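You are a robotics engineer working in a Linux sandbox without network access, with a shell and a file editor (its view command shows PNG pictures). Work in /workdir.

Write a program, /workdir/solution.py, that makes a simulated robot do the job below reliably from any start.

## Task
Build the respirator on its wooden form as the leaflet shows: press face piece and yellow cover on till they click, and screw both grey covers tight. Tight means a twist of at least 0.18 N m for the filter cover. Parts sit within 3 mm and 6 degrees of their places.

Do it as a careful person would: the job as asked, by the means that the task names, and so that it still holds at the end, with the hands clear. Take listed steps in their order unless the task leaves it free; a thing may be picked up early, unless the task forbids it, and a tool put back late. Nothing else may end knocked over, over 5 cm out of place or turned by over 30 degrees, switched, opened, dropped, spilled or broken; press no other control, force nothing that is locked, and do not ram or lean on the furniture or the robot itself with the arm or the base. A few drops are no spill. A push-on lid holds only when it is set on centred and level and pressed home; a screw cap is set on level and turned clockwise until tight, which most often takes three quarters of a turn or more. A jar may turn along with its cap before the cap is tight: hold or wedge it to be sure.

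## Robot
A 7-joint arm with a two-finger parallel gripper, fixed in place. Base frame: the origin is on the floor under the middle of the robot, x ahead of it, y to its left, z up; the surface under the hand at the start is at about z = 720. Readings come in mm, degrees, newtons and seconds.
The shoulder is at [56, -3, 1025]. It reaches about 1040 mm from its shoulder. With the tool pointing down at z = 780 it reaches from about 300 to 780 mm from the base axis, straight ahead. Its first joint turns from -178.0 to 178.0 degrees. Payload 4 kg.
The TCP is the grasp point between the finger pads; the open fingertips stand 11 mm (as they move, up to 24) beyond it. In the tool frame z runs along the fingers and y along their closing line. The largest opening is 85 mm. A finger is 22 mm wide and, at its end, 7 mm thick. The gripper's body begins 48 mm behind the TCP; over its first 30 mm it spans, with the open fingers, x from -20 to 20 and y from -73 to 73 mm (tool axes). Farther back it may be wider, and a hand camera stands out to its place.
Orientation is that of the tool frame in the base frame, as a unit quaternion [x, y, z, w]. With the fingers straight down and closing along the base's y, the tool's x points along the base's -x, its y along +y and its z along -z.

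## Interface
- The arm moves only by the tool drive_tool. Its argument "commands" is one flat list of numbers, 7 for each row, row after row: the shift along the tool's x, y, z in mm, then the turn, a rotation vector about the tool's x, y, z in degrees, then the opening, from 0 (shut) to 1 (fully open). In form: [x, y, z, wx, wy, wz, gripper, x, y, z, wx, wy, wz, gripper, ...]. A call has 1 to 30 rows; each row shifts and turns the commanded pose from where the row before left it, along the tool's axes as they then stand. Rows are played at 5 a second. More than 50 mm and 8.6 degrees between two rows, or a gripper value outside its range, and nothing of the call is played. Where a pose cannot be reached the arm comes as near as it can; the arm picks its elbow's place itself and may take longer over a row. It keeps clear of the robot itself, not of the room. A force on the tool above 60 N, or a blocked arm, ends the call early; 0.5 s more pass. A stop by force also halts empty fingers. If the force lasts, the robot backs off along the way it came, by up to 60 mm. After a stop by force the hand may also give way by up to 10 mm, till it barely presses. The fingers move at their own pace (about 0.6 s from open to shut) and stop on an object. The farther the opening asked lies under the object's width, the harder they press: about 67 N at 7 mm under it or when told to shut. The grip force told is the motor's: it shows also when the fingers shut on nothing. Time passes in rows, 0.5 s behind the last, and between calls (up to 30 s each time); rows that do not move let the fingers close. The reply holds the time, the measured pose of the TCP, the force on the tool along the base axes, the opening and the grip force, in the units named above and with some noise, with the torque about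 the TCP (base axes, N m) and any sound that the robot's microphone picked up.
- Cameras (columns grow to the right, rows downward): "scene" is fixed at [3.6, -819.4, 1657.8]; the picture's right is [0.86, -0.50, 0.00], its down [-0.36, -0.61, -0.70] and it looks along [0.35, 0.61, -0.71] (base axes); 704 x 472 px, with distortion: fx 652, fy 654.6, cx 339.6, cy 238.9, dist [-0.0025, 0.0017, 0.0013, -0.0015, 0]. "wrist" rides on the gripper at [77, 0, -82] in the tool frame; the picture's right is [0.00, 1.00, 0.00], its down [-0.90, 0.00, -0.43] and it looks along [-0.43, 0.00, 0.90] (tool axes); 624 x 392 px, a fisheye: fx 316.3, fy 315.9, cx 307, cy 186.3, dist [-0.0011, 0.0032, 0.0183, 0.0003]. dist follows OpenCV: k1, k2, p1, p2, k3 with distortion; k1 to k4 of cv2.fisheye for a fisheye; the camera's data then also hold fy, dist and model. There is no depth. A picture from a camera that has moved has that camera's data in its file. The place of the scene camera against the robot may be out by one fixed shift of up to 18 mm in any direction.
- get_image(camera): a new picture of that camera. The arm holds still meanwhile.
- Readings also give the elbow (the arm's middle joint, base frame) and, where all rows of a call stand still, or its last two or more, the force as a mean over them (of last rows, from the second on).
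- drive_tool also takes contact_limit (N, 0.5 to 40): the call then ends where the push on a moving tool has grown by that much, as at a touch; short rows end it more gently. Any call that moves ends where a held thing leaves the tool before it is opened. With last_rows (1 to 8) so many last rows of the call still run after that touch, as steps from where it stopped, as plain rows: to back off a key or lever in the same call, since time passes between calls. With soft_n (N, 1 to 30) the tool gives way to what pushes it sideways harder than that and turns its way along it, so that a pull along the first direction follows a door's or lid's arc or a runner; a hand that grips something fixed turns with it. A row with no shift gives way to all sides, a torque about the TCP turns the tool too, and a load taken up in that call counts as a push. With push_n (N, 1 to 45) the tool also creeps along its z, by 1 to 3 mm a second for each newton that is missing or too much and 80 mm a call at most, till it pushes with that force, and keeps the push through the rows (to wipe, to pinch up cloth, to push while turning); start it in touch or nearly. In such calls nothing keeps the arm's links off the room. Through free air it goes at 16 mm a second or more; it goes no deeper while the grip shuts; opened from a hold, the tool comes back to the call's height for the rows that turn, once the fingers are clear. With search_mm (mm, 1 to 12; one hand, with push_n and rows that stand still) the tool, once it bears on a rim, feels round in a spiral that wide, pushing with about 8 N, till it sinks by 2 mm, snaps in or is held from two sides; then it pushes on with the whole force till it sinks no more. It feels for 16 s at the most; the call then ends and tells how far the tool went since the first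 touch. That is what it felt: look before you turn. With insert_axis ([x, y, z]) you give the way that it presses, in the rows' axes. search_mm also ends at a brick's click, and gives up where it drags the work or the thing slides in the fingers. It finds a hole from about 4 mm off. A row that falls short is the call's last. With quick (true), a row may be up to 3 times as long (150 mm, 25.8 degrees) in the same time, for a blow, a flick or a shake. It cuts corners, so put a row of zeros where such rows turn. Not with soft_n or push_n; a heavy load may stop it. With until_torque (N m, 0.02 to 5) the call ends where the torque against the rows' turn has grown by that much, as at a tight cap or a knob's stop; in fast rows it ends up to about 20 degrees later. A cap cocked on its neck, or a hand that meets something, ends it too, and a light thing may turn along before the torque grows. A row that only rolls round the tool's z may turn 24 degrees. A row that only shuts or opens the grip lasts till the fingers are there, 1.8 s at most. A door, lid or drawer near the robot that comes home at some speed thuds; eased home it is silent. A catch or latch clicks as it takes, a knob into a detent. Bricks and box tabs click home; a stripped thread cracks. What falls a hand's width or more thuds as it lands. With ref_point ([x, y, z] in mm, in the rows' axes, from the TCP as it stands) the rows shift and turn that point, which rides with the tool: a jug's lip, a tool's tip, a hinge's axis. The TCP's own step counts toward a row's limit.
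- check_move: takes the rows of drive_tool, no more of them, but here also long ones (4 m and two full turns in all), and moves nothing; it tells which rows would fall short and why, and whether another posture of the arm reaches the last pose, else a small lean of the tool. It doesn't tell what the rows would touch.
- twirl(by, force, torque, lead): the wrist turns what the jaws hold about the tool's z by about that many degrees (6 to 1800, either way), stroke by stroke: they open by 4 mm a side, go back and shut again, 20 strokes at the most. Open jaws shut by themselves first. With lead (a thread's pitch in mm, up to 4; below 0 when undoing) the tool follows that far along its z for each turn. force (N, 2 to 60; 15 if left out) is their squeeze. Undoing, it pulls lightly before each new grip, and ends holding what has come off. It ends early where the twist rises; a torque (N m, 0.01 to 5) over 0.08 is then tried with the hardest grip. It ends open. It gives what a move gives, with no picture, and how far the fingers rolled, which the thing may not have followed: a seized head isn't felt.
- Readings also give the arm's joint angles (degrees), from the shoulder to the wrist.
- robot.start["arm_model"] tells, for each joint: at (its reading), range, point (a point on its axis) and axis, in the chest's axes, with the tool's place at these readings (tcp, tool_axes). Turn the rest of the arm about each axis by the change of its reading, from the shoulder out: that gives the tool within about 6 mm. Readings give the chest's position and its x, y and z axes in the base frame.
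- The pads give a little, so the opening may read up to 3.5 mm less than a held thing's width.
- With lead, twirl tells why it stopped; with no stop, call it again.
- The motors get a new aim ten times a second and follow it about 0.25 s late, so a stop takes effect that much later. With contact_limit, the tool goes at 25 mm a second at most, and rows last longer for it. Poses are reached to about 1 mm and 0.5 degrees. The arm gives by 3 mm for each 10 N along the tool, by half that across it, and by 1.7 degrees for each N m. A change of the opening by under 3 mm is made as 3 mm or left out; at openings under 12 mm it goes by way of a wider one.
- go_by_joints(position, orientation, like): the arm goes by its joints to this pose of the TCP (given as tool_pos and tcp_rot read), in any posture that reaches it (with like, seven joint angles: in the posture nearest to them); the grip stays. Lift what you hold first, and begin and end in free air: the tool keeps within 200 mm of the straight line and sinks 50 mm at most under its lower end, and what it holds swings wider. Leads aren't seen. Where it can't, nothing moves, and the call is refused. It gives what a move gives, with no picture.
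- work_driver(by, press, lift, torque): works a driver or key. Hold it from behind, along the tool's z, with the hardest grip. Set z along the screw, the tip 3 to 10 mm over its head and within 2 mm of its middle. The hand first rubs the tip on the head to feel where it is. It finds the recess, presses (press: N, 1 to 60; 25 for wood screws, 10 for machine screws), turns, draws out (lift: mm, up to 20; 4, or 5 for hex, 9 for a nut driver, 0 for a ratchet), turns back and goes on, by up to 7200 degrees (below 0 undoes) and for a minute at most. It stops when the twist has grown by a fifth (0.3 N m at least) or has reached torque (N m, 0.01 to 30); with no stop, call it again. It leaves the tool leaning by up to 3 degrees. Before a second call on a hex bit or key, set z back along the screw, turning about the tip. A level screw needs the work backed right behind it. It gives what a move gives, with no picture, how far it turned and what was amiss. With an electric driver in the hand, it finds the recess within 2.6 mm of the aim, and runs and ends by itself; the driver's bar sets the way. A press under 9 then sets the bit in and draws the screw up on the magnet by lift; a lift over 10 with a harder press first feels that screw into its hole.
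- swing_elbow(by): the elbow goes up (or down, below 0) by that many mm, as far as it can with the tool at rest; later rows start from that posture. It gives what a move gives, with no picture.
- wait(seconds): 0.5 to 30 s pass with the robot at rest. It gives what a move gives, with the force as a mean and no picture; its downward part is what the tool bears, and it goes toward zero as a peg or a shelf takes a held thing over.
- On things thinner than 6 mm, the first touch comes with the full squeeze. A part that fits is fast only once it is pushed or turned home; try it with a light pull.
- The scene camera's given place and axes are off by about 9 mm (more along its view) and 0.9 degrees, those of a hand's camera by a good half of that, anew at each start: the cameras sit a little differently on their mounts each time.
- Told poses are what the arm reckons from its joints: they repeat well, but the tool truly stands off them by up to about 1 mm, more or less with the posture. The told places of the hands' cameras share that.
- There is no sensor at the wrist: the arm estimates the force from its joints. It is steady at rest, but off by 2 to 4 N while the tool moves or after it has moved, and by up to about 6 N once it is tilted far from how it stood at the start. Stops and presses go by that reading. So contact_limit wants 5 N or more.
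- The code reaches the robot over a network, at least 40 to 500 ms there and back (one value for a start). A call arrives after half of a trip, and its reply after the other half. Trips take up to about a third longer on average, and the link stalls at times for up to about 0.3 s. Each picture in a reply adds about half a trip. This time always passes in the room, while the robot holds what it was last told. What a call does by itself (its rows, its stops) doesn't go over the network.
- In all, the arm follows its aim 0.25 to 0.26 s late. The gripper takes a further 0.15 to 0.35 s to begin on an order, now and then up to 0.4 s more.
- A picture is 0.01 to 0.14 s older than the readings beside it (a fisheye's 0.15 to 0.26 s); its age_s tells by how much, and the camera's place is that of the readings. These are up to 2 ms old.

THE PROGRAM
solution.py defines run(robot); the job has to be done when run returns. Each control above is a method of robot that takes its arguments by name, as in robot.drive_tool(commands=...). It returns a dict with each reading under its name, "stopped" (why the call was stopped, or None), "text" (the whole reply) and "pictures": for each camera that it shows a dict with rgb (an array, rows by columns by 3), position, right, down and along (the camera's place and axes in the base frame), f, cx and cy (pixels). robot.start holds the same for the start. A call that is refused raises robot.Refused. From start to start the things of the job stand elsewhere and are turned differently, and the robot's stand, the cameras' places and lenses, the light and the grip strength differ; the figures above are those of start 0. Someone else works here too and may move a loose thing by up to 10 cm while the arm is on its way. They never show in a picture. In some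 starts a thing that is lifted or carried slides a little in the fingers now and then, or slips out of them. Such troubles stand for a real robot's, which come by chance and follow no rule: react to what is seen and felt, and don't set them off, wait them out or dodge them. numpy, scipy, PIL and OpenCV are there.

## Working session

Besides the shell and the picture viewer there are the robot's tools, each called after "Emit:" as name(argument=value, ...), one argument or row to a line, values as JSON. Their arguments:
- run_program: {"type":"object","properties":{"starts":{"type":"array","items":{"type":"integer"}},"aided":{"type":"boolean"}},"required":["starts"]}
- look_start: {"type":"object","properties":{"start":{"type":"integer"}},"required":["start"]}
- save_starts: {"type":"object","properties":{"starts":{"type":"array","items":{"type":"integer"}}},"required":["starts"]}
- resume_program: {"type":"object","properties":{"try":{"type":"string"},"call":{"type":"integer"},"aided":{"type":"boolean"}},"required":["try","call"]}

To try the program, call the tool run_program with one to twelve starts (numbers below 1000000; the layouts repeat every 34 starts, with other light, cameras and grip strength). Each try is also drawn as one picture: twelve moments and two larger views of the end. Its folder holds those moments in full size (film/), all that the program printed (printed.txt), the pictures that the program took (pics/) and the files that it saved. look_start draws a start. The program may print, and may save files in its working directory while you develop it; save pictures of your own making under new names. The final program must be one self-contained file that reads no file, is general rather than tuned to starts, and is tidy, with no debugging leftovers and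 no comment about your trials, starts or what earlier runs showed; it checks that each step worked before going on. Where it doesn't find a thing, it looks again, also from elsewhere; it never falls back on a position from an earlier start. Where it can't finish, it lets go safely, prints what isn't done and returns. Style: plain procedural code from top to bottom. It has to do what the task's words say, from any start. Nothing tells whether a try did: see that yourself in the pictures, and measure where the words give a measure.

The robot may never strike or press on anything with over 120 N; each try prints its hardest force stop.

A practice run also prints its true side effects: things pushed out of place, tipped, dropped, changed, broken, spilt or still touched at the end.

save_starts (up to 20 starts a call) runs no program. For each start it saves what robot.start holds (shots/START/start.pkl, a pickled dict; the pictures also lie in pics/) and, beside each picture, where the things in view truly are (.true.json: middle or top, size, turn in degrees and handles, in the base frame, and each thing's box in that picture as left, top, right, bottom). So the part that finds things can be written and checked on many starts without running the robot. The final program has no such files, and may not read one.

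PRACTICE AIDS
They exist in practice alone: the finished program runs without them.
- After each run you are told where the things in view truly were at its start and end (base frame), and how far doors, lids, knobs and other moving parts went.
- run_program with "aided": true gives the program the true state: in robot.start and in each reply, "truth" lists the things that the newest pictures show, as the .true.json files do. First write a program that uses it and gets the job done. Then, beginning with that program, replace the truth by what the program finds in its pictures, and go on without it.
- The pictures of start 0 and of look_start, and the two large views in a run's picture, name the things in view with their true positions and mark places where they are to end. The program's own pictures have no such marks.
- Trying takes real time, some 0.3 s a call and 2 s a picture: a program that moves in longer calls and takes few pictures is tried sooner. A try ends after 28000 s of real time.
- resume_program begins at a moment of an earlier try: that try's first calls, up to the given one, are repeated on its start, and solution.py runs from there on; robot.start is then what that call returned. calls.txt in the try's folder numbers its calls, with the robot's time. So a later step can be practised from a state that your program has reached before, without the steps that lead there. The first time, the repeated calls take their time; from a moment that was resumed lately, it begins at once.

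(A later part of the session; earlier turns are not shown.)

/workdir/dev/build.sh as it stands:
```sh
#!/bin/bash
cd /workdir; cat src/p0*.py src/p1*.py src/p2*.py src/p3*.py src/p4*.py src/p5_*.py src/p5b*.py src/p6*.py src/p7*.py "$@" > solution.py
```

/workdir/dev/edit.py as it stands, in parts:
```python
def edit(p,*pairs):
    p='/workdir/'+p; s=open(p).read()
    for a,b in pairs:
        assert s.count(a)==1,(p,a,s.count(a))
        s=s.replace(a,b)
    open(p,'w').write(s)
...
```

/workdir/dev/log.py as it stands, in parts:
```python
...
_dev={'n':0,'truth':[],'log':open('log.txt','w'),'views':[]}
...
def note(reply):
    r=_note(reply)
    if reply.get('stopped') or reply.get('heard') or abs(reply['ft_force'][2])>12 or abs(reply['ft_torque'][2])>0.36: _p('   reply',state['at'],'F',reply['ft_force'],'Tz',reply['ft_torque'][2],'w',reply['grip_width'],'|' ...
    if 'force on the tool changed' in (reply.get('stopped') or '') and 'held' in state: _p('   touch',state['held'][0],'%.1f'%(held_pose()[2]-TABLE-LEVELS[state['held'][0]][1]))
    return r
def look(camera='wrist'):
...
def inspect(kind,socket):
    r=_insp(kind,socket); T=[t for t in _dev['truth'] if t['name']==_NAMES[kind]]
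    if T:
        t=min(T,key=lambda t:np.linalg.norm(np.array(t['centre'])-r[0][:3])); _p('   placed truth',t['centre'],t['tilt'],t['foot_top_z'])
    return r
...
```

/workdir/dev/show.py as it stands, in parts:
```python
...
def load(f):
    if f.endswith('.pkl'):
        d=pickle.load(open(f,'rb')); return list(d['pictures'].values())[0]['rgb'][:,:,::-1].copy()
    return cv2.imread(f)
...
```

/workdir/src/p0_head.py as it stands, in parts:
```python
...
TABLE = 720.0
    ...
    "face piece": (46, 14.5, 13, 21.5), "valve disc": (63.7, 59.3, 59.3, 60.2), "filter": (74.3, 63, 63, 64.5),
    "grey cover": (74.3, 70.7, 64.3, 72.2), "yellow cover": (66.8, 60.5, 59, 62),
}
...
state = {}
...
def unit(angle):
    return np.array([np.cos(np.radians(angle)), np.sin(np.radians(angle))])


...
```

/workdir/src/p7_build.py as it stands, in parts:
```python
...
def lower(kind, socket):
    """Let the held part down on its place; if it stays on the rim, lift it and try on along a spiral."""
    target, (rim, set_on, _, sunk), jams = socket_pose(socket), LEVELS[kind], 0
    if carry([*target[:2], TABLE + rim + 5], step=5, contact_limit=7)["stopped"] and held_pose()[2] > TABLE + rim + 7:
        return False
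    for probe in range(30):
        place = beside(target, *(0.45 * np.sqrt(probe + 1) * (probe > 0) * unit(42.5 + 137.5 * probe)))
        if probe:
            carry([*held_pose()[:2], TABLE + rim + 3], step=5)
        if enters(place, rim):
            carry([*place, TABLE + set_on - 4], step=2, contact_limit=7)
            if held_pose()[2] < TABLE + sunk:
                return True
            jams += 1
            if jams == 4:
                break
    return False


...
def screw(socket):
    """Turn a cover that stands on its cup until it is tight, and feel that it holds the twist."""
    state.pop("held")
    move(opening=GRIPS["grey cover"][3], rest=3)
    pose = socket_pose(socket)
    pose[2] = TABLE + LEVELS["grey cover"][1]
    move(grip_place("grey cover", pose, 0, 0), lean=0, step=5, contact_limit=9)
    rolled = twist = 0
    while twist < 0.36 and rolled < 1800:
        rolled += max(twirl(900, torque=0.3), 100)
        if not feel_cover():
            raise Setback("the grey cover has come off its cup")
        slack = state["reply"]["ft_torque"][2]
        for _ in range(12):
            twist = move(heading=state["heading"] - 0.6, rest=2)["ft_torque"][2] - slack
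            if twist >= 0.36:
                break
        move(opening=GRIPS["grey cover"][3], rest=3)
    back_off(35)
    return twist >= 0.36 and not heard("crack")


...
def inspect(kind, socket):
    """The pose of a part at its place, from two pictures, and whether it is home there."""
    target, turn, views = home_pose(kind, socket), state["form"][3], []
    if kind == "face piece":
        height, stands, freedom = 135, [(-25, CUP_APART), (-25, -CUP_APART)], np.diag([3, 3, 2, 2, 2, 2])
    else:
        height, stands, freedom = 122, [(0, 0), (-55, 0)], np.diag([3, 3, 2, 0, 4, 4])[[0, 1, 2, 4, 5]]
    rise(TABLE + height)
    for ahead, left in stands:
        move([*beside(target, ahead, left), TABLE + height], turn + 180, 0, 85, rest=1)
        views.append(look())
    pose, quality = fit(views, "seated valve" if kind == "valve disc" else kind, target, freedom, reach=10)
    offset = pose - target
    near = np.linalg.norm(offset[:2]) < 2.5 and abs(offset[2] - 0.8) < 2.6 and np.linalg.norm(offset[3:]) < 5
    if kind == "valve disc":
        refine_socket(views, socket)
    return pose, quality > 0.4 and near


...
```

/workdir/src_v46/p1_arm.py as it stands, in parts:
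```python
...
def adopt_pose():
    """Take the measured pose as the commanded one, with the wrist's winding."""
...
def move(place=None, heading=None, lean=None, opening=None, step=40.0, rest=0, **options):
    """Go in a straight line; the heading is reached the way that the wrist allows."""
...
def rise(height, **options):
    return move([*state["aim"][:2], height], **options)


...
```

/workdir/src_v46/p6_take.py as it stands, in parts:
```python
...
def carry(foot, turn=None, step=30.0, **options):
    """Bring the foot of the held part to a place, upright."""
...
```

Emit:
resume_program(
  try="047_start87",
  call=420,
  aided=true,
)

```text
start 87: the program ran to its end; ended at 984 s after 97 calls; force stops 0; side effects: rp cover1 is still touched; picture: runs/050_start87/film.png
truly, at the start (base frame, mm): valve disc middle [206.0, 605.0, 729.0], turned 129.0 degrees; valve disc middle [655.0, 479.0, 729.0], turned -117.0 degrees; valve disc middle [589.0, 520.0, 729.0], turned -153.0 degrees; pleated filter middle [452.0, 260.0, 731.0], turned 120.0 degrees; pleated filter middle [374.0, 284.0, 731.0], turned -134.0 degrees; respirator face piece middle [373.0, 535.0, 751.0], turned -161.0 degrees; filter cover middle [573.0, 129.0, 732.0], turned 82.0 degrees; filter cover middle [692.0, 162.0, 732.0], turned 102.0 degrees; outlet cover middle [677.0, 322.0, 731.0], turned 170.0 degrees
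truly, at the end (base frame, mm): valve disc middle [503.0, 361.0, 788.0], turned 98.0 degrees; valve disc middle [570.0, 367.0, 788.0], turned -161.0 degrees; pleated filter middle [508.0, 429.0, 794.0], turned 142.0 degrees; pleated filter middle [570.0, 367.0, 794.0], turned -118.0 degrees; respirator face piece middle [537.0, 395.0, 764.0], turned -45.0 degrees; filter cover middle [508.0, 429.0, 796.0], turned 167.0 degrees; filter cover middle [571.0, 366.0, 808.0], turned 128.0 degrees; outlet cover middle [677.0, 322.0, 731.0], turned 170.0 degrees; respirator leaflet middle [774.0, 577.0, 853.0], turned -39.0 degrees; glove pack middle [771.0, 92.0, 739.0], turned 44.0 degrees; thermometer box middle [841.0, 21.0, 740.0], turned 46.0 degrees
depth 1.0
0 [ 1.2 -0.1] -0.9 foot 74.3 up -0.3 [1.8, 0.9, 0.9] 
45 [1.2 0.1] -0.4 foot 73.2 up -0.2 [1.9, 0.4, -0.5] 
90 [0.4 0.6] 0.2 foot 73.0 up -0.2 [0.3, 0.9, -1.3] 
135 [0.3 0.9] 0.2 foot 72.8 up -0.3 [-0.3, 0.6, -0.2] 
180 [ 0.1 -0.4] 0.2 foot 72.7 up -0.5 [4.2, -0.7, -0.6] 
225 [ 0.1 -0.7] -0.5 foot 72.8 up -0.3 [-1.3, 0.2, -0.4] 
270 [ 0.3 -0.1] -0.4 foot 72.9 up -0.3 [-1.3, -0.2, -0.2] 
315 [ 1.  -0.1] -0.5 foot 75.1 up 0.0 [0.4, -1.2, 3.1] 
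depth 1.6
0 [ 1.1 -0.1] -0.1 foot 75.3 up -0.1 [-1.2, -1.2, 3.1] 
45 [0.9 0. ] -0.2 foot 75.3 up -1.1 [-0.6, 0.8, 3.4] 
90 [1.  1.1] -0.3 foot 75.4 up -0.7 [-0.5, -0.3, 4.6] 
135 [0.2 0.7] -0.1 foot 75.5 up -0.3 [-0.7, -2.7, 3.6] 
180 [-0.1 -0.2] 0.1 foot 72.2 up -0.3 [0.6, 0.1, -1.5] 
225 [0. 0.] -0.2 foot 72.4 up -0.7 [1.8, 1.6, -0.1] 
270 [ 0.7 -0.2] -0.6 foot 75.0 up -0.2 [-0.4, -1.1, 4.7] 
315 [ 0.6 -0.1] -0.1 foot 74.8 up -0.4 [0.0, 0.4, 4.8] 
depth 2.2
0 [0.9 0. ] -0.3 foot 75.3 up -0.3 [-0.2, -0.7, 5.7] 
45 [1.2 0.3] -0.2 foot 75.5 up -0.1 [0.6, -2.1, 4.9] 
90 [0.6 1.4] -0.1 foot 75.6 up -0.4 [-1.5, -1.1, 5.8] 
135 [0.2 0.6] -0.2 foot 75.2 up -0.1 [0.5, 0.5, 3.3] 
180 [-0.1 -0.3] 0.0 foot 70.6 up -0.4 [3.2, -1.4, -2.5] 
225 [ 0.1 -0.3] -0.1 foot 70.5 up -0.1 [-0.3, 0.7, -2.3] 
270 [ 0.2 -0.5] -0.3 foot 71.9 up -0.3 [0.6, -0.3, 0.8] 
315 [ 0.1 -0.4] -0.2 foot 70.5 up -0.3 [-2.3, 0.6, -0.9] 
depth 2.8
0 [ 0.7 -0.4] -0.5 foot 74.2 up -0.3 [-1.8, 0.0, 3.2] 
45 [1.4 0.2] 0.0 foot 74.8 up -0.3 [0.8, 0.2, 6.6] 
90 [0.8 1.2] -0.2 foot 75.0 up -0.4 [-0.6, 0.2, 5.4] 
135 [-0.1 -0.3] 0.1 foot 70.6 up -0.5 [1.7, -0.7, -0.2] 
180 [0.1 0.2] 0.1 foot 71.3 up -0.7 [2.1, -0.6, -1.1] 
225 [ 0.  -0.3] -0.2 foot 70.4 up -0.5 [2.4, 1.6, -1.6] 
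270 [ 0.  -0.2] -0.5 foot 70.4 up -0.2 [1.8, 0.7, -0.1] 
315 [ 0.6 -0.2] 0.0 foot 74.2 up -0.2 [0.0, -0.4, 3.7] 
end [(' cover', [571.0, 366.0, 808.0], 0)]
```

```bash
cd /workdir; cat > dev/res2.py <<'E'

def run(robot):
    state.clear()
    state.update(robot=robot, heard=[],opening=0,popped=False)
    note(robot.start)
    state.update({k:v for k,v in pickle.load(open('/workdir/runs/047_start87/v090.pkl','rb'))['st'].items() if v is not None})
    state.update(width=59.3,give=2.5)
    adopt_pose()
    def T(tag):
        v=look(); print(tag,[(t['name'][-6:],t['centre'],t['tilt']) for t in _dev['truth'] if ('filter cover' in t['name'] or 'face' in t['name']) and np.linalg.norm(np.array(t['centre'])-state['at'])<70],state['heard'])
    z0=820.7; c=np.array([569.3,366.4])
    p=c+OFF
    rise(z0+1); move([*p,z0+1],rest=2)
    r=rise(z0-1.5-DEPTH,step=2,rest=2); print(state['at'][:2]-c,'foot %.1f'%(state['at'][2]-z0+75.8))
    move(opening=74,rest=3); T('released')
    state['sockets'][1][:2]+=SOFF
    print(screw(1)); T('screwed'); print(inspect('grey cover',1)); T('end')
    print(open('log.txt').read())
OFF=np.array([1.2,1.2]); DEPTH=0; SOFF=np.array([0.5,0.5])
E
dev/build.sh dev/log.py dev/res2.py
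```

```text
(no output)
```

Emit:
resume_program(
  try="047_start87",
  call=420,
  aided=true,
)

```text
start 87: the program crashed; ended at 835 s after 5 calls; force stops 0; side effects: none; picture: runs/051_start87/film.png
truly, at the start (base frame, mm): valve disc middle [206.0, 605.0, 729.0], turned 129.0 degrees; valve disc middle [655.0, 479.0, 729.0], turned -117.0 degrees; valve disc middle [589.0, 520.0, 729.0], turned -153.0 degrees; pleated filter middle [452.0, 260.0, 731.0], turned 120.0 degrees; pleated filter middle [374.0, 284.0, 731.0], turned -134.0 degrees; respirator face piece middle [373.0, 535.0, 751.0], turned -161.0 degrees; filter cover middle [573.0, 129.0, 732.0], turned 82.0 degrees; filter cover middle [692.0, 162.0, 732.0], turned 102.0 degrees; outlet cover middle [677.0, 322.0, 731.0], turned 170.0 degrees
truly, at the end (base frame, mm): valve disc middle [503.0, 361.0, 788.0], turned 98.0 degrees; valve disc middle [570.0, 367.0, 788.0], turned -161.0 degrees; pleated filter middle [508.0, 429.0, 794.0], turned 141.0 degrees; pleated filter middle [570.0, 367.0, 794.0], turned -118.0 degrees; respirator face piece middle [537.0, 395.0, 764.0], turned -45.0 degrees; filter cover middle [508.0, 429.0, 796.0], turned 167.0 degrees; filter cover middle [570.0, 366.0, 802.0], turned 133.0 degrees; outlet cover middle [677.0, 322.0, 731.0], turned 170.0 degrees; respirator leaflet middle [774.0, 577.0, 853.0], turned -39.0 degrees; glove pack middle [771.0, 92.0, 739.0], turned 44.0 degrees; thermometer box middle [841.0, 21.0, 740.0], turned 46.0 degrees
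[2.  1.1] foot 74.8
released [(' cover', [570.0, 366.0, 802.0], 0)] []
Traceback (most recent call last):
  File "solution.py", line 1638, in run
    print(screw(1)); T('screwed'); print(inspect('grey cover',1)); T('end')
          ~~~~~^^^
  File "solution.py", line 1552, in g
    try: r=f(*a,**k)
           ~^^^^^^^^
  File "solution.py", line 1406, in screw
    state.pop("held")
    ~~~~~~~~~^^^^^^^^
KeyError: 'held'
```

```bash
cd /workdir; cat > dev/res2.py <<'E'

def run(robot):
    state.clear()
    state.update(robot=robot, heard=[],opening=0,popped=False)
    note(robot.start)
    state.update({k:v for k,v in pickle.load(open('/workdir/runs/047_start87/v090.pkl','rb'))['st'].items() if v is not None})
    state.update(width=59.3,give=2.5)
    adopt_pose()
    def T():
        v=look(); t=min([t for t in _dev['truth'] if 'filter cover' in t['name']],key=lambda t:np.linalg.norm(np.array(t['centre'])-state['at'])); return t
    z0=820.7; c=np.array([569.3,366.4])
    for rad in (1.2,2.0,3.0,4.0):
      for a in (45,135,225,315):
        p=c+rad*unit(a)
        rise(z0+2); move([*p,z0+0.3],rest=2); at=state['at'].copy()
        move(opening=74,rest=3); t=T()
        print(rad,a,at[:2]-c,'foot %.1f'%(at[2]-z0+75.8),t['centre'],t['tilt'],state['heard'] or '')
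        move([*(c if t['centre'][2]<804 else p),z0-5.4+t['centre'][2]-802.3],rest=1); move(opening=0,rest=4)
        rise(z0+2,rest=2)
        if state['at'][2]<z0+0.5: print('stuck',state['at'][2]-z0-2)
E
dev/build.sh dev/log.py dev/res2.py
```

```text
(no output)
```

Emit:
resume_program(
  try="047_start87",
  call=420,
  aided=true,
)

```text
start 87: the program ran to its end; ended at 999 s after 112 calls; force stops 0; side effects: rp cover1 is still touched; picture: runs/052_start87/film.png
truly, at the start (base frame, mm): valve disc middle [206.0, 605.0, 729.0], turned 129.0 degrees; valve disc middle [655.0, 479.0, 729.0], turned -117.0 degrees; valve disc middle [589.0, 520.0, 729.0], turned -153.0 degrees; pleated filter middle [452.0, 260.0, 731.0], turned 120.0 degrees; pleated filter middle [374.0, 284.0, 731.0], turned -134.0 degrees; respirator face piece middle [373.0, 535.0, 751.0], turned -161.0 degrees; filter cover middle [573.0, 129.0, 732.0], turned 82.0 degrees; filter cover middle [692.0, 162.0, 732.0], turned 102.0 degrees; outlet cover middle [677.0, 322.0, 731.0], turned 170.0 degrees
truly, at the end (base frame, mm): valve disc middle [503.0, 361.0, 788.0], turned 98.0 degrees; pleated filter middle [508.0, 429.0, 794.0], turned 142.0 degrees; pleated filter middle [571.0, 366.0, 794.0], turned -118.0 degrees; respirator face piece middle [537.0, 395.0, 764.0], turned -45.0 degrees; filter cover middle [508.0, 429.0, 796.0], turned 167.0 degrees; filter cover middle [573.0, 363.0, 809.0], turned 127.0 degrees; outlet cover middle [677.0, 322.0, 731.0], turned 170.0 degrees; respirator leaflet middle [774.0, 577.0, 853.0], turned -39.0 degrees; glove pack middle [771.0, 92.0, 739.0], turned 44.0 degrees; thermometer box middle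 [841.0, 21.0, 740.0], turned 46.0 degrees
1.2 45 [1.4 1.1] foot 76.0 [570.0, 366.0, 802.0] 0 
1.2 135 [-0.4  1. ] foot 75.8 [570.0, 366.0, 802.0] 0 
1.2 225 [-0.5 -0.7] foot 75.5 [570.0, 366.0, 802.0] 0 
1.2 315 [ 1.5 -0.7] foot 76.0 [570.0, 366.0, 802.0] 0 
2.0 45 [1.7 1.4] foot 76.0 [572.0, 368.0, 805.0] 6 
2.0 135 [0.2 0.9] foot 75.6 [570.0, 366.0, 802.0] 0 
2.0 225 [-0.6 -1. ] foot 75.6 [569.0, 364.0, 804.0] 5 
2.0 315 [ 1.3 -1.5] foot 76.2 [570.0, 366.0, 802.0] 0 
3.0 45 [2.5 2.3] foot 75.9 [572.0, 369.0, 805.0] 6 
3.0 135 [0.1 1.9] foot 76.1 [570.0, 366.0, 802.0] 0 
3.0 225 [-1.6 -2.1] foot 76.2 [567.0, 363.0, 805.0] 6 
3.0 315 [ 1.1 -1.5] foot 76.4 [570.0, 366.0, 802.0] 0 
4.0 45 [3.3 2.3] foot 75.8 [570.0, 366.0, 802.0] 0 
4.0 135 [-2.6  2.9] foot 75.9 [568.0, 369.0, 805.0] 6 
4.0 225 [-2.3 -0.2] foot 76.0 [570.0, 366.0, 802.0] 0 
4.0 315 [ 3.3 -2.6] foot 75.7 [573.0, 363.0, 805.0] 7
```

```bash
cd /workdir; cat > dev/t20.py <<'E'
import glob,re,numpy as np
np.set_printoptions(precision=2,suppress=True,linewidth=200)
num=lambda s:np.array([float(x) for x in re.findall(r'-?\d+\.?\d*',s)])
R={}
for d in sorted(glob.glob('runs/039_start*')+glob.glob('runs/04[5-7]_start*')+glob.glob('runs/05[3-9]_start*')+glob.glob('runs/06*_start*')):
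    L=open(d+'/log.txt').read().splitlines()
    for i,l in enumerate(L):
        if ' inspect [' in l:
            kind=l.split('[')[1].split(',')[0]; f=[x for x in L[max(i-3,0):i] if '   fit '+('seated' if 'valve' in kind else kind) in x][-1]
            dd=num(f.split(' d ')[1]); t=num(L[i+1].split('truth')[1]) if 'placed truth' in L[i+1] else None
            R.setdefault(kind,[]).append([np.hypot(*dd[:2]),dd[2],np.linalg.norm(dd[3:6]),dd[6],l.endswith('True]')])
            if not l.endswith('True]'): print(d,kind,dd,t)
for k,a in R.items():
    a=np.array(a); print(k,len(a)); print(np.percentile(a[:,:4],[0,2,50,98,100],axis=0).T)
E
python3 dev/t20.py
```

```text
runs/047_start107 valve disc [ 2.6  1.5  3.3  0.  -0.2  1.7  0.8] [534. 402. 788.   0. 779. 797.]
face piece 42
[[ 0.1   0.13  0.41  1.18  1.36]
 [-0.4  -0.4   0.3   1.4   1.4 ]
 [ 0.14  0.14  0.41  1.04  1.08]
 [ 0.63  0.67  0.8   0.84  0.85]]
valve disc 127
[[ 0.1   0.1   0.5   1.78  3.  ]
 [-0.1   0.2   1.4   2.75  3.3 ]
 [ 0.63  0.89  1.53  2.25  2.51]
 [ 0.65  0.68  0.84  0.93  0.95]]
filter 84
[[ 0.1   0.14  0.5   1.14  1.2 ]
 [-0.2  -0.03  0.7   1.43  1.7 ]
 [ 0.1   0.2   1.04  2.56  2.73]
 [ 0.63  0.72  0.83  0.88  0.9 ]]
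grey cover 84
[[ 0.1   0.13  0.63  1.84  2.51]
 [-0.2  -0.03  0.7   1.5   1.6 ]
 [ 0.2   0.22  0.89  1.55  1.7 ]
 [ 0.61  0.63  0.78  0.84  0.85]]
yellow cover 42
[[ 0.14  0.28  0.89  1.35  1.43]
 [-0.2   0.21  0.95  1.74  1.9 ]
 [ 0.14  0.19  1.05  2.26  2.42]
 [ 0.7   0.71  0.83  0.88  0.89]]
```

```bash
cd /workdir; python3 - <<'E'
exec(open('dev/edit.py').read())
edit('src/p0_head.py',('"grey cover": (74.3, 70.7, 64.3, 72.2)','"grey cover": (75.6, 70.7, 64.3, 74.8)'))
edit('src/p7_build.py',
 ('''    """Let the held part down on its place; if it stays on the rim, lift it and try on along a spiral."""
''','''    """Let the held part down on its place; if it stays on the rim, lift it and try on along a spiral.

    A grey cover goes only just past the rim, so that it is free of the fingers when its thread takes.
    """
'''),
 ('''            carry([*place, TABLE + set_on - 4], step=2, contact_limit=7)
''','''            if kind != "grey cover":
                carry([*place, TABLE + set_on - 4], step=2, contact_limit=7)
'''),
 ('np.linalg.norm(offset[:2]) < 2.5 and abs(offset[2] - 0.8) < 2.6','np.linalg.norm(offset[:2]) < 3.5 and abs(offset[2] - 1) < 2.8'),
 ('"""Turn a cover that stands on its cup until it is tight, and feel that it holds the twist."""','"""Let a cover settle on its cup, turn it until it is tight, and feel that it holds the twist."""'))
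E
dev/build.sh dev/log.py; python3 dev/lint.py; awk 'length>120' src/*.py; sed -n 58,80p src/p7_build.py
```

```text
unused top []


def lower(kind, socket):
    """Let the held part down on its place; if it stays on the rim, lift it and try on along a spiral.

    A grey cover goes only just past the rim, so that it is free of the fingers when its thread takes.
    """
    target, (rim, set_on, _, sunk), jams = socket_pose(socket), LEVELS[kind], 0
    if carry([*target[:2], TABLE + rim + 5], step=5, contact_limit=7)["stopped"] and held_pose()[2] > TABLE + rim + 7:
        return False
    for probe in range(30):
        place = beside(target, *(0.45 * np.sqrt(probe + 1) * (probe > 0) * unit(42.5 + 137.5 * probe)))
        if probe:
            carry([*held_pose()[:2], TABLE + rim + 3], step=5)
        if enters(place, rim):
            if kind != "grey cover":
                carry([*place, TABLE + set_on - 4], step=2, contact_limit=7)
            if held_pose()[2] < TABLE + sunk:
                return True
            jams += 1
            if jams == 4:
                break
    return False
```

Emit:
run_program(
  starts=[87,105,111,112,113,114,115,116,117,118,119,120],
  aided=true,
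)

```text
start 87: the program ran to its end; ended at 685 s after 325 calls; force stops 0; side effects: none; picture: runs/053_start87/film.png
truly, at the start (base frame, mm): valve disc middle [206.0, 605.0, 729.0], turned 129.0 degrees; valve disc middle [655.0, 479.0, 729.0], turned -117.0 degrees; valve disc middle [589.0, 520.0, 729.0], turned -153.0 degrees; pleated filter middle [452.0, 260.0, 731.0], turned 120.0 degrees; pleated filter middle [374.0, 284.0, 731.0], turned -134.0 degrees; respirator face piece middle [373.0, 535.0, 751.0], turned -161.0 degrees; filter cover middle [573.0, 129.0, 732.0], turned 82.0 degrees; filter cover middle [692.0, 162.0, 732.0], turned 102.0 degrees; outlet cover middle [677.0, 322.0, 731.0], turned 170.0 degrees
truly, at the end (base frame, mm): valve disc middle [502.0, 361.0, 788.0], turned 98.0 degrees; pleated filter middle [508.0, 429.0, 794.0], turned 141.0 degrees; pleated filter middle [570.0, 367.0, 794.0], turned -132.0 degrees; respirator face piece middle [537.0, 395.0, 764.0], turned -45.0 degrees; filter cover middle [508.0, 429.0, 796.0], turned 98.0 degrees; filter cover middle [570.0, 366.0, 796.0], turned 117.0 degrees; outlet cover middle [502.0, 361.0, 790.0], turned -173.0 degrees; respirator leaflet middle [774.0, 577.0, 853.0], turned -39.0 degrees; glove pack middle [771.0, 92.0, 739.0], turned 44.0 degrees
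truly, parts that move: brown carton left bottom flap turns from 90 (shut) to 0 (open) degrees: 0 at the start, 0 to 0 on the way, 0 at the end; brown carton left wall turns from 90 (shut) to 0 (open) degrees: 2 at the start, 2 to 2 on the way, 2 at the end; brown carton front top flap turns from 90 (shut) to 0 (open) degrees: 0 at the start, 0 to 0 on the way, 0 at the end
The respirator is built.
mount [ 4.2 -2.  -2.7 -0.6  0.  -0.4] form [537.4 396.8  45. ]

start 105: the program ran to its end; ended at 681 s after 420 calls; force stops 0; side effects: none; picture: runs/053_start105/film.png
truly, at the start (base frame, mm): valve disc middle [433.0, 464.0, 729.0], turned 19.0 degrees; valve disc middle [276.0, 515.0, 729.0], turned 59.0 degrees; valve disc middle [364.0, 164.0, 729.0], turned -125.0 degrees; pleated filter middle [624.0, 218.0, 731.0], turned -52.0 degrees; pleated filter middle [441.0, 129.0, 731.0], turned 21.0 degrees; respirator face piece middle [265.0, 358.0, 751.0], turned 40.0 degrees; filter cover middle [737.0, 148.0, 732.0], turned -4.0 degrees; filter cover middle [558.0, 128.0, 732.0], turned 48.0 degrees; outlet cover middle [581.0, 406.0, 731.0], turned 47.0 degrees; glove pack middle [735.0, -14.0, 739.0], turned 44.0 degrees; thermometer box middle [806.0, -85.0, 740.0], turned 46.0 degrees
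truly, at the end (base frame, mm): valve disc middle [466.0, 255.0, 788.0], turned 38.0 degrees; pleated filter middle [472.0, 323.0, 794.0], turned -28.0 degrees; pleated filter middle [533.0, 260.0, 794.0], turned 16.0 degrees; respirator face piece middle [501.0, 289.0, 764.0], turned -46.0 degrees; filter cover middle [534.0, 260.0, 796.0], turned 33.0 degrees; filter cover middle [473.0, 323.0, 796.0], turned 67.0 degrees; outlet cover middle [466.0, 255.0, 790.0], turned 85.0 degrees; respirator leaflet middle [761.0, 421.0, 853.0], turned -45.0 degrees; glove pack middle [735.0, -14.0, 739.0], turned 44.0 degrees
truly, parts that move: brown carton left top flap turns from 90 (shut) to 0 (open) degrees: 0 at the start, 0 to 0 on the way, 0 at the end; brown carton left wall turns from 90 (shut) to 0 (open) degrees: 2 at the start, 2 to 2 on the way, 2 at the end; brown carton front top flap turns from 90 (shut) to 0 (open) degrees: 0 at the start, 0 to 0 on the way, 0 at the end; brown carton left bottom flap turns from 90 (shut) to 0 (open) degrees: 0 at the start, 0 to 0 on the way, 0 at the end
Beginning again with the filter: the held thing left the tool.
Beginning again with the filter: the filter has moved in the fingers.
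Beginning again with the grey cover: the held thing left the tool.
The respirator is built.
mount [ 0.7  1.1 -4.3 -0.3  0.  -0.2] form [502.  290.3  45. ]

start 111: the program ran to its end; ended at 630 s after 344 calls; force stops 0; side effects: none; picture: runs/053_start111/film.png
truly, at the start (base frame, mm): valve disc middle [573.0, 66.0, 729.0], turned 47.0 degrees; valve disc middle [652.0, 179.0, 729.0], turned 46.0 degrees; valve disc middle [613.0, -320.0, 729.0], turned -106.0 degrees; pleated filter middle [309.0, -75.0, 731.0], turned 111.0 degrees; pleated filter middle [325.0, -446.0, 731.0], turned -9.0 degrees; respirator face piece middle [376.0, 93.0, 751.0], turned 39.0 degrees; filter cover middle [417.0, -376.0, 732.0], turned -39.0 degrees; filter cover middle [351.0, -227.0, 732.0], turned -106.0 degrees; outlet cover middle [601.0, -441.0, 731.0], turned -135.0 degrees; glove pack middle [460.0, -530.0, 739.0], turned -1.0 degrees; thermometer box middle [460.0, -630.0, 740.0], turned 1.0 degrees
truly, at the end (base frame, mm): valve disc middle [460.0, -149.0, 788.0], turned 30.0 degrees; pleated filter middle [512.0, -106.0, 794.0], turned 126.0 degrees; pleated filter middle [512.0, -194.0, 794.0], turned 49.0 degrees; respirator face piece middle [509.0, -150.0, 764.0], turned -91.0 degrees; filter cover middle [511.0, -194.0, 796.0], turned 0.0 degrees; filter cover middle [513.0, -106.0, 796.0], turned -78.0 degrees; outlet cover middle [460.0, -149.0, 790.0], turned -97.0 degrees; respirator leaflet middle [797.0, -222.0, 853.0], turned -88.0 degrees; glove pack middle [460.0, -530.0, 739.0], turned -1.0 degrees
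truly, parts that move: brown carton left bottom flap turns from 90 (shut) to 0 (open) degrees: 0 at the start, 0 to 0 on the way, 0 at the end; brown carton left top flap turns from 90 (shut) to 0 (open) degrees: 0 at the start, 0 to 0 on the way, 0 at the end; brown carton left wall turns from 90 (shut) to 0 (open) degrees: 2 at the start, 2 to 2 on the way, 2 at the end; brown carton front top flap turns from 90 (shut) to 0 (open) degrees: 0 at the start, 0 to 0 on the way, 0 at the end
Beginning again with the valve disc: the held thing left the tool.
The respirator is built.
mount [ 3.6 -3.9 12.8  0.2  1.1 -0.1] form [ 510.  -149.1  360. ]

start 112: the program ran to its end; ended at 579 s after 327 calls; force stops 0; side effects: none; picture: runs/053_start112/film.png
truly, at the start (base frame, mm): valve disc middle [376.0, 379.0, 729.0], turned -56.0 degrees; valve disc middle [392.0, 587.0, 729.0], turned -127.0 degrees; valve disc middle [402.0, 226.0, 729.0], turned 133.0 degrees; pleated filter middle [790.0, 199.0, 731.0], turned -157.0 degrees; pleated filter middle [629.0, 144.0, 731.0], turned -135.0 degrees; respirator face piece middle [259.0, 312.0, 751.0], turned 44.0 degrees; filter cover middle [462.0, 500.0, 732.0], turned 36.0 degrees; filter cover middle [476.0, 59.0, 732.0], turned -108.0 degrees; outlet cover middle [698.0, 182.0, 731.0], turned 111.0 degrees
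truly, at the end (base frame, mm): valve disc middle [467.0, 254.0, 788.0], turned -142.0 degrees; pleated filter middle [535.0, 261.0, 794.0], turned -127.0 degrees; pleated filter middle [473.0, 323.0, 794.0], turned -104.0 degrees; respirator face piece middle [501.0, 289.0, 764.0], turned -45.0 degrees; filter cover middle [472.0, 322.0, 796.0], turned 26.0 degrees; filter cover middle [535.0, 260.0, 796.0], turned -84.0 degrees; outlet cover middle [467.0, 255.0, 790.0], turned 140.0 degrees; respirator leaflet middle [672.0, 513.0, 853.0], turned -45.0 degrees; glove pack middle [735.0, -14.0, 739.0], turned 44.0 degrees
truly, parts that move: brown carton left top flap turns from 90 (shut) to 0 (open) degrees: 0 at the start, 0 to 0 on the way, 0 at the end; brown carton left wall turns from 90 (shut) to 0 (open) degrees: 2 at the start, 2 to 2 on the way, 2 at the end; brown carton front top flap turns from 90 (shut) to 0 (open) degrees: 0 at the start, 0 to 0 on the way, 0 at the end; brown carton left bottom flap turns from 90 (shut) to 0 (open) degrees: 0 at the start, 0 to 0 on the way, 0 at the end
The respirator is built.
mount [-4.  -1.6 -6.7  0.1  0.6 -0. ] form [501.3 290.2  45. ]

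start 113: the program ran to its end; ended at 501 s after 306 calls; force stops 0; side effects: none; picture: runs/053_start113/film.png
truly, at the start (base frame, mm): valve disc middle [593.0, 228.0, 729.0], turned -54.0 degrees; valve disc middle [647.0, -130.0, 729.0], turned -170.0 degrees; valve disc middle [655.0, 55.0, 729.0], turned 162.0 degrees; pleated filter middle [644.0, -350.0, 731.0], turned -139.0 degrees; pleated filter middle [324.0, -243.0, 731.0], turned -25.0 degrees; respirator face piece middle [407.0, 106.0, 751.0], turned -91.0 degrees; filter cover middle [483.0, -273.0, 732.0], turned 48.0 degrees; filter cover middle [342.0, -347.0, 732.0], turned 173.0 degrees; outlet cover middle [322.0, -29.0, 731.0], turned -26.0 degrees; glove pack middle [460.0, -480.0, 739.0], turned -1.0 degrees
truly, at the end (base frame, mm): valve disc middle [461.0, -99.0, 788.0], turned -77.0 degrees; pleated filter middle [512.0, -144.0, 794.0], turned -108.0 degrees; pleated filter middle [513.0, -56.0, 794.0], turned 16.0 degrees; respirator face piece middle [509.0, -100.0, 764.0], turned -91.0 degrees; filter cover middle [513.0, -56.0, 796.0], turned 91.0 degrees; filter cover middle [511.0, -144.0, 796.0], turned -146.0 degrees; outlet cover middle [460.0, -99.0, 790.0], turned -37.0 degrees; respirator leaflet middle [812.0, -22.0, 853.0], turned -87.0 degrees; glove pack middle [460.0, -480.0, 739.0], turned -1.0 degrees
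truly, parts that move: brown carton left top flap turns from 90 (shut) to 0 (open) degrees: 0 at the start, 0 to 0 on the way, 0 at the end; brown carton left wall turns from 90 (shut) to 0 (open) degrees: 2 at the start, 2 to 2 on the way, 2 at the end; brown carton front top flap turns from 90 (shut) to 0 (open) degrees: 0 at the start, 0 to 0 on the way, 0 at the end; brown carton left bottom flap turns from 90 (shut) to 0 (open) degrees: 0 at the start, 0 to 0 on the way, 0 at the end; brown carton front bottom flap turns from 90 (shut) to 0 (open) degrees: 0 at the start, 0 to 0 on the way, 0 at the end
The respirator is built.
mount [ 3.8 -4.6 -2.9 -0.   0.2  0.4] form [ 509.7 -100.    -0.2]

start 114: the program ran to its end; ended at 682 s after 395 calls; force stops 1, the hardest at 60 N; side effects: none; picture: runs/053_start114/film.png
truly, at the start (base frame, mm): valve disc middle [377.0, 488.0, 729.0], turned 146.0 degrees; valve disc middle [517.0, 461.0, 729.0], turned -44.0 degrees; valve disc middle [276.0, 282.0, 729.0], turned 93.0 degrees; pleated filter middle [418.0, 97.0, 731.0], turned -134.0 degrees; pleated filter middle [579.0, 291.0, 731.0], turned -46.0 degrees; respirator face piece middle [248.0, 460.0, 751.0], turned -42.0 degrees; filter cover middle [662.0, 192.0, 732.0], turned -8.0 degrees; filter cover middle [351.0, 210.0, 732.0], turned 69.0 degrees; outlet cover middle [474.0, 176.0, 731.0], turned -179.0 degrees; respirator leaflet middle [679.0, 520.0, 853.0], turned -38.0 degrees; glove pack middle [665.0, 57.0, 739.0], turned 44.0 degrees
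truly, at the end (base frame, mm): valve disc middle [396.0, 325.0, 788.0], turned 85.0 degrees; pleated filter middle [463.0, 331.0, 794.0], turned -104.0 degrees; pleated filter middle [402.0, 393.0, 794.0], turned -31.0 degrees; respirator face piece middle [430.0, 360.0, 764.0], turned -45.0 degrees; filter cover middle [464.0, 331.0, 796.0], turned 9.0 degrees; filter cover middle [402.0, 393.0, 796.0], turned 67.0 degrees; outlet cover middle [396.0, 325.0, 790.0], turned -158.0 degrees; respirator leaflet middle [679.0, 520.0, 853.0], turned -38.0 degrees; glove pack middle [665.0, 57.0, 739.0], turned 44.0 degrees
truly, parts that move: brown carton left top flap turns from 90 (shut) to 0 (open) degrees: 0 at the start, 0 to 0 on the way, 0 at the end; brown carton left wall turns from 90 (shut) to 0 (open) degrees: 2 at the start, 2 to 2 on the way, 2 at the end; brown carton front top flap turns from 90 (shut) to 0 (open) degrees: 0 at the start, 0 to 0 on the way, 0 at the end; brown carton left bottom flap turns from 90 (shut) to 0 (open) degrees: 0 at the start, 0 to 0 on the way, 0 at the end; brown carton front bottom flap turns from 90 (shut) to 0 (open) degrees: 0 at the start, 0 to 0 on the way, 0 at the end
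Beginning again with the face piece: the held thing left the tool.
The respirator is built.
mount [-1.1  4.8 -5.2 -0.6  0.   0.6] form [430.7 360.8  45. ]

start 115: the program ran to its end; ended at 574 s after 314 calls; force stops 0; side effects: none; picture: runs/053_start115/film.png
truly, at the start (base frame, mm): valve disc middle [373.0, 529.0, 729.0], turned 73.0 degrees; valve disc middle [500.0, 497.0, 729.0], turned 125.0 degrees; valve disc middle [425.0, 249.0, 729.0], turned 13.0 degrees; pleated filter middle [535.0, 141.0, 731.0], turned -74.0 degrees; pleated filter middle [687.0, 345.0, 731.0], turned -19.0 degrees; respirator face piece middle [334.0, 366.0, 751.0], turned -26.0 degrees; filter cover middle [708.0, 209.0, 732.0], turned -108.0 degrees; filter cover middle [670.0, 69.0, 732.0], turned -149.0 degrees; outlet cover middle [614.0, 410.0, 731.0], turned -61.0 degrees
truly, at the end (base frame, mm): valve disc middle [502.0, 290.0, 788.0], turned 58.0 degrees; pleated filter middle [569.0, 296.0, 794.0], turned -46.0 degrees; pleated filter middle [507.0, 359.0, 794.0], turned -78.0 degrees; respirator face piece middle [536.0, 325.0, 764.0], turned -46.0 degrees; filter cover middle [508.0, 358.0, 796.0], turned -89.0 degrees; filter cover middle [570.0, 295.0, 796.0], turned -119.0 degrees; outlet cover middle [502.0, 290.0, 790.0], turned -55.0 degrees; respirator leaflet middle [762.0, 476.0, 853.0], turned -45.0 degrees; glove pack middle [771.0, 21.0, 739.0], turned 44.0 degrees
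truly, parts that move: brown carton front bottom flap turns from 90 (shut) to 0 (open) degrees: 0 at the start, 0 to 0 on the way, 0 at the end
The respirator is built.
mount [ 2.  -1.9  1.5 -0.4  0.3 -0.3] form [536.5 325.7  45. ]

start 116: the program ran to its end; ended at 609 s after 324 calls; force stops 0; side effects: none; picture: runs/053_start116/film.png
truly, at the start (base frame, mm): valve disc middle [392.0, 513.0, 729.0], turned -166.0 degrees; valve disc middle [638.0, 445.0, 729.0], turned 47.0 degrees; valve disc middle [397.0, 258.0, 729.0], turned -133.0 degrees; pleated filter middle [599.0, 147.0, 731.0], turned -3.0 degrees; pleated filter middle [406.0, 184.0, 731.0], turned 131.0 degrees; respirator face piece middle [282.0, 414.0, 751.0], turned 107.0 degrees; filter cover middle [689.0, 227.0, 732.0], turned 140.0 degrees; filter cover middle [673.0, 392.0, 732.0], turned 52.0 degrees; outlet cover middle [573.0, 33.0, 731.0], turned 106.0 degrees; glove pack middle [735.0, 57.0, 739.0], turned 44.0 degrees; thermometer box middle [806.0, -14.0, 740.0], turned 46.0 degrees; brown carton left bottom flap middle [850.0, -203.0, 728.0], turned to 0.0 degrees (shut 90.0, open 0.0)
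truly, at the end (base frame, mm): valve disc middle [466.0, 325.0, 788.0], turned -176.0 degrees; pleated filter middle [534.0, 331.0, 794.0], turned 27.0 degrees; pleated filter middle [473.0, 394.0, 794.0], turned 147.0 degrees; respirator face piece middle [501.0, 360.0, 764.0], turned -45.0 degrees; filter cover middle [534.0, 331.0, 796.0], turned 156.0 degrees; filter cover middle [472.0, 393.0, 796.0], turned 64.0 degrees; outlet cover middle [466.0, 326.0, 790.0], turned 147.0 degrees; respirator leaflet middle [636.0, 641.0, 853.0], turned -44.0 degrees; glove pack middle [735.0, 57.0, 739.0], turned 44.0 degrees
truly, parts that move: brown carton left bottom flap turns from 90 (shut) to 0 (open) degrees: 0 at the start, 0 to 0 on the way, 0 at the end; brown carton left wall turns from 90 (shut) to 0 (open) degrees: 2 at the start, 2 to 2 on the way, 2 at the end; brown carton front bottom flap turns from 90 (shut) to 0 (open) degrees: 0 at the start, 0 to 0 on the way, 0 at the end
The respirator is built.
mount [ 1.7 -1.7 -3.5 -0.3 -0.4  0.5] form [503.2 360.6  44.9]

start 117: the program ran to its end; ended at 567 s after 315 calls; force stops 0; side effects: none; picture: runs/053_start117/film.png
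truly, at the start (base frame, mm): valve disc middle [186.0, 622.0, 729.0], turned -109.0 degrees; valve disc middle [485.0, 683.0, 729.0], turned -45.0 degrees; valve disc middle [361.0, 533.0, 729.0], turned -26.0 degrees; pleated filter middle [498.0, 234.0, 731.0], turned -81.0 degrees; pleated filter middle [425.0, 157.0, 731.0], turned 172.0 degrees; respirator face piece middle [224.0, 487.0, 751.0], turned -41.0 degrees; filter cover middle [598.0, 170.0, 732.0], turned 175.0 degrees; filter cover middle [335.0, 288.0, 732.0], turned -46.0 degrees; outlet cover middle [609.0, 343.0, 731.0], turned 17.0 degrees; glove pack middle [700.0, 92.0, 739.0], turned 44.0 degrees
truly, at the end (base frame, mm): valve disc middle [431.0, 361.0, 788.0], turned -142.0 degrees; pleated filter middle [438.0, 429.0, 794.0], turned -65.0 degrees; pleated filter middle [499.0, 366.0, 794.0], turned -167.0 degrees; respirator face piece middle [466.0, 395.0, 764.0], turned -46.0 degrees; filter cover middle [499.0, 366.0, 796.0], turned -169.0 degrees; filter cover middle [437.0, 429.0, 796.0], turned -58.0 degrees; outlet cover middle [431.0, 361.0, 790.0], turned 30.0 degrees; respirator leaflet middle [722.0, 567.0, 853.0], turned -41.0 degrees; glove pack middle [700.0, 92.0, 739.0], turned 44.0 degrees
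truly, parts that move: brown carton left wall turns from 90 (shut) to 0 (open) degrees: 2 at the start, 2 to 2 on the way, 2 at the end; brown carton left top flap turns from 90 (shut) to 0 (open) degrees: 0 at the start, 0 to 0 on the way, 0 at the end; brown carton left bottom flap turns from 90 (shut) to 0 (open) degrees: 0 at the start, 0 to 0 on the way, 0 at the end
The respirator is built.
mount [ 5.7 -0.7 -7.  -0.  -0.2  0. ] form [466.  397.2  45.1]

start 118: the program ran to its end; ended at 590 s after 290 calls; force stops 0; side effects: none; picture: runs/053_start118/film.png
truly, at the start (base frame, mm): valve disc middle [427.0, -36.0, 729.0], turned 166.0 degrees; valve disc middle [644.0, -188.0, 729.0], turned -37.0 degrees; valve disc middle [519.0, -301.0, 729.0], turned -39.0 degrees; pleated filter middle [361.0, -192.0, 731.0], turned 141.0 degrees; pleated filter middle [406.0, -424.0, 731.0], turned -116.0 degrees; respirator face piece middle [470.0, 116.0, 751.0], turned 60.0 degrees; filter cover middle [610.0, -290.0, 732.0], turned 115.0 degrees; filter cover middle [335.0, -293.0, 732.0], turned -119.0 degrees; outlet cover middle [435.0, -339.0, 731.0], turned 53.0 degrees; respirator leaflet middle [799.0, -70.0, 853.0], turned -91.0 degrees
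truly, at the end (base frame, mm): valve disc middle [460.0, -149.0, 788.0], turned 13.0 degrees; pleated filter middle [513.0, -106.0, 794.0], turned 172.0 degrees; pleated filter middle [511.0, -194.0, 794.0], turned -66.0 degrees; respirator face piece middle [509.0, -150.0, 764.0], turned -91.0 degrees; filter cover middle [513.0, -106.0, 796.0], turned 134.0 degrees; filter cover middle [511.0, -194.0, 796.0], turned -80.0 degrees; outlet cover middle [460.0, -149.0, 790.0], turned 97.0 degrees; respirator leaflet middle [799.0, -70.0, 853.0], turned -91.0 degrees; glove pack middle [460.0, -530.0, 739.0], turned -1.0 degrees
truly, parts that move: brown carton left top flap turns from 90 (shut) to 0 (open) degrees: 0 at the start, 0 to 0 on the way, 0 at the end; brown carton front top flap turns from 90 (shut) to 0 (open) degrees: 0 at the start, 0 to 0 on the way, 0 at the end; brown carton left bottom flap turns from 90 (shut) to 0 (open) degrees: 0 at the start, 0 to 0 on the way, 0 at the end; brown carton front bottom flap turns from 90 (shut) to 0 (open) degrees: 0 at the start, 0 to 0 on the way, 0 at the end
The respirator is built.
mount [-0.5  2.   3.3  0.5  0.2  0.4] form [ 509.7 -150.    -0.1]

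start 119: the program ran to its end; ended at 655 s after 389 calls; force stops 0; side effects: none; picture: runs/053_start119/film.png
truly, at the start (base frame, mm): valve disc middle [427.0, 228.0, 729.0], turned 76.0 degrees; valve disc middle [401.0, 577.0, 729.0], turned -7.0 degrees; valve disc middle [416.0, 309.0, 729.0], turned 174.0 degrees; pleated filter middle [622.0, 177.0, 731.0], turned -133.0 degrees; pleated filter middle [579.0, 112.0, 731.0], turned 74.0 degrees; respirator face piece middle [286.0, 495.0, 751.0], turned 16.0 degrees; filter cover middle [527.0, 544.0, 732.0], turned 165.0 degrees; filter cover middle [729.0, 216.0, 732.0], turned -107.0 degrees; outlet cover middle [493.0, 128.0, 731.0], turned 152.0 degrees
truly, at the end (base frame, mm): valve disc middle [537.0, 326.0, 788.0], turned -27.0 degrees; pleated filter middle [543.0, 393.0, 794.0], turned -105.0 degrees; pleated filter middle [605.0, 331.0, 794.0], turned 106.0 degrees; respirator face piece middle [572.0, 360.0, 764.0], turned -45.0 degrees; filter cover middle [543.0, 393.0, 796.0], turned 152.0 degrees; filter cover middle [605.0, 331.0, 796.0], turned -84.0 degrees; outlet cover middle [537.0, 326.0, 790.0], turned 161.0 degrees; respirator leaflet middle [797.0, 542.0, 853.0], turned -50.0 degrees; glove pack middle [806.0, 57.0, 739.0], turned 44.0 degrees
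Beginning again with the face piece: the held thing left the tool.
Beginning again with the valve disc: the held thing left the tool.
The respirator is built.
mount [-2.2 -1.   4.2 -0.2  0.5  0.2] form [572.4 361.   45. ]

start 120: the program ran to its end; ended at 656 s after 380 calls; force stops 0; side effects: none; picture: runs/053_start120/film.png
truly, at the start (base frame, mm): valve disc middle [628.0, 7.0, 729.0], turned 148.0 degrees; valve disc middle [358.0, -230.0, 729.0], turned -94.0 degrees; valve disc middle [543.0, 39.0, 729.0], turned 110.0 degrees; pleated filter middle [556.0, -422.0, 731.0], turned -164.0 degrees; pleated filter middle [652.0, -432.0, 731.0], turned 39.0 degrees; respirator face piece middle [415.0, 28.0, 751.0], turned 109.0 degrees; filter cover middle [620.0, -274.0, 732.0], turned -72.0 degrees; filter cover middle [642.0, -135.0, 732.0], turned -4.0 degrees; outlet cover middle [408.0, -354.0, 731.0], turned 96.0 degrees; glove pack middle [460.0, -530.0, 739.0], turned -1.0 degrees; thermometer box middle [460.0, -630.0, 740.0], turned 1.0 degrees
truly, at the end (base frame, mm): valve disc middle [460.0, -149.0, 788.0], turned 147.0 degrees; pleated filter middle [513.0, -106.0, 794.0], turned -124.0 degrees; pleated filter middle [512.0, -194.0, 794.0], turned 56.0 degrees; respirator face piece middle [509.0, -150.0, 764.0], turned -90.0 degrees; filter cover middle [512.0, -194.0, 796.0], turned -55.0 degrees; filter cover middle [512.0, -106.0, 796.0], turned -1.0 degrees; outlet cover middle [460.0, -150.0, 790.0], turned 141.0 degrees; respirator leaflet middle [816.0, -65.0, 853.0], turned -92.0 degrees; glove pack middle [460.0, -530.0, 739.0], turned -1.0 degrees
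truly, parts that move: brown carton left top flap turns from 90 (shut) to 0 (open) degrees: 0 at the start, 0 to 0 on the way, 0 at the end; brown carton left wall turns from 90 (shut) to 0 (open) degrees: 2 at the start, 2 to 2 on the way, 2 at the end; brown carton left bottom flap turns from 90 (shut) to 0 (open) degrees: 0 at the start, 0 to 0 on the way, 0 at the end; brown carton front top flap turns from 90 (shut) to 0 (open) degrees: 0 at the start, 0 to 0 on the way, 0 at the end
Beginning again with the filter: the filter did not sink into its place.
The respirator is built.
mount [ 1.3 -0.3  7.9 -0.3  0.1 -0.4] form [ 511.  -149.8  359.9]
```

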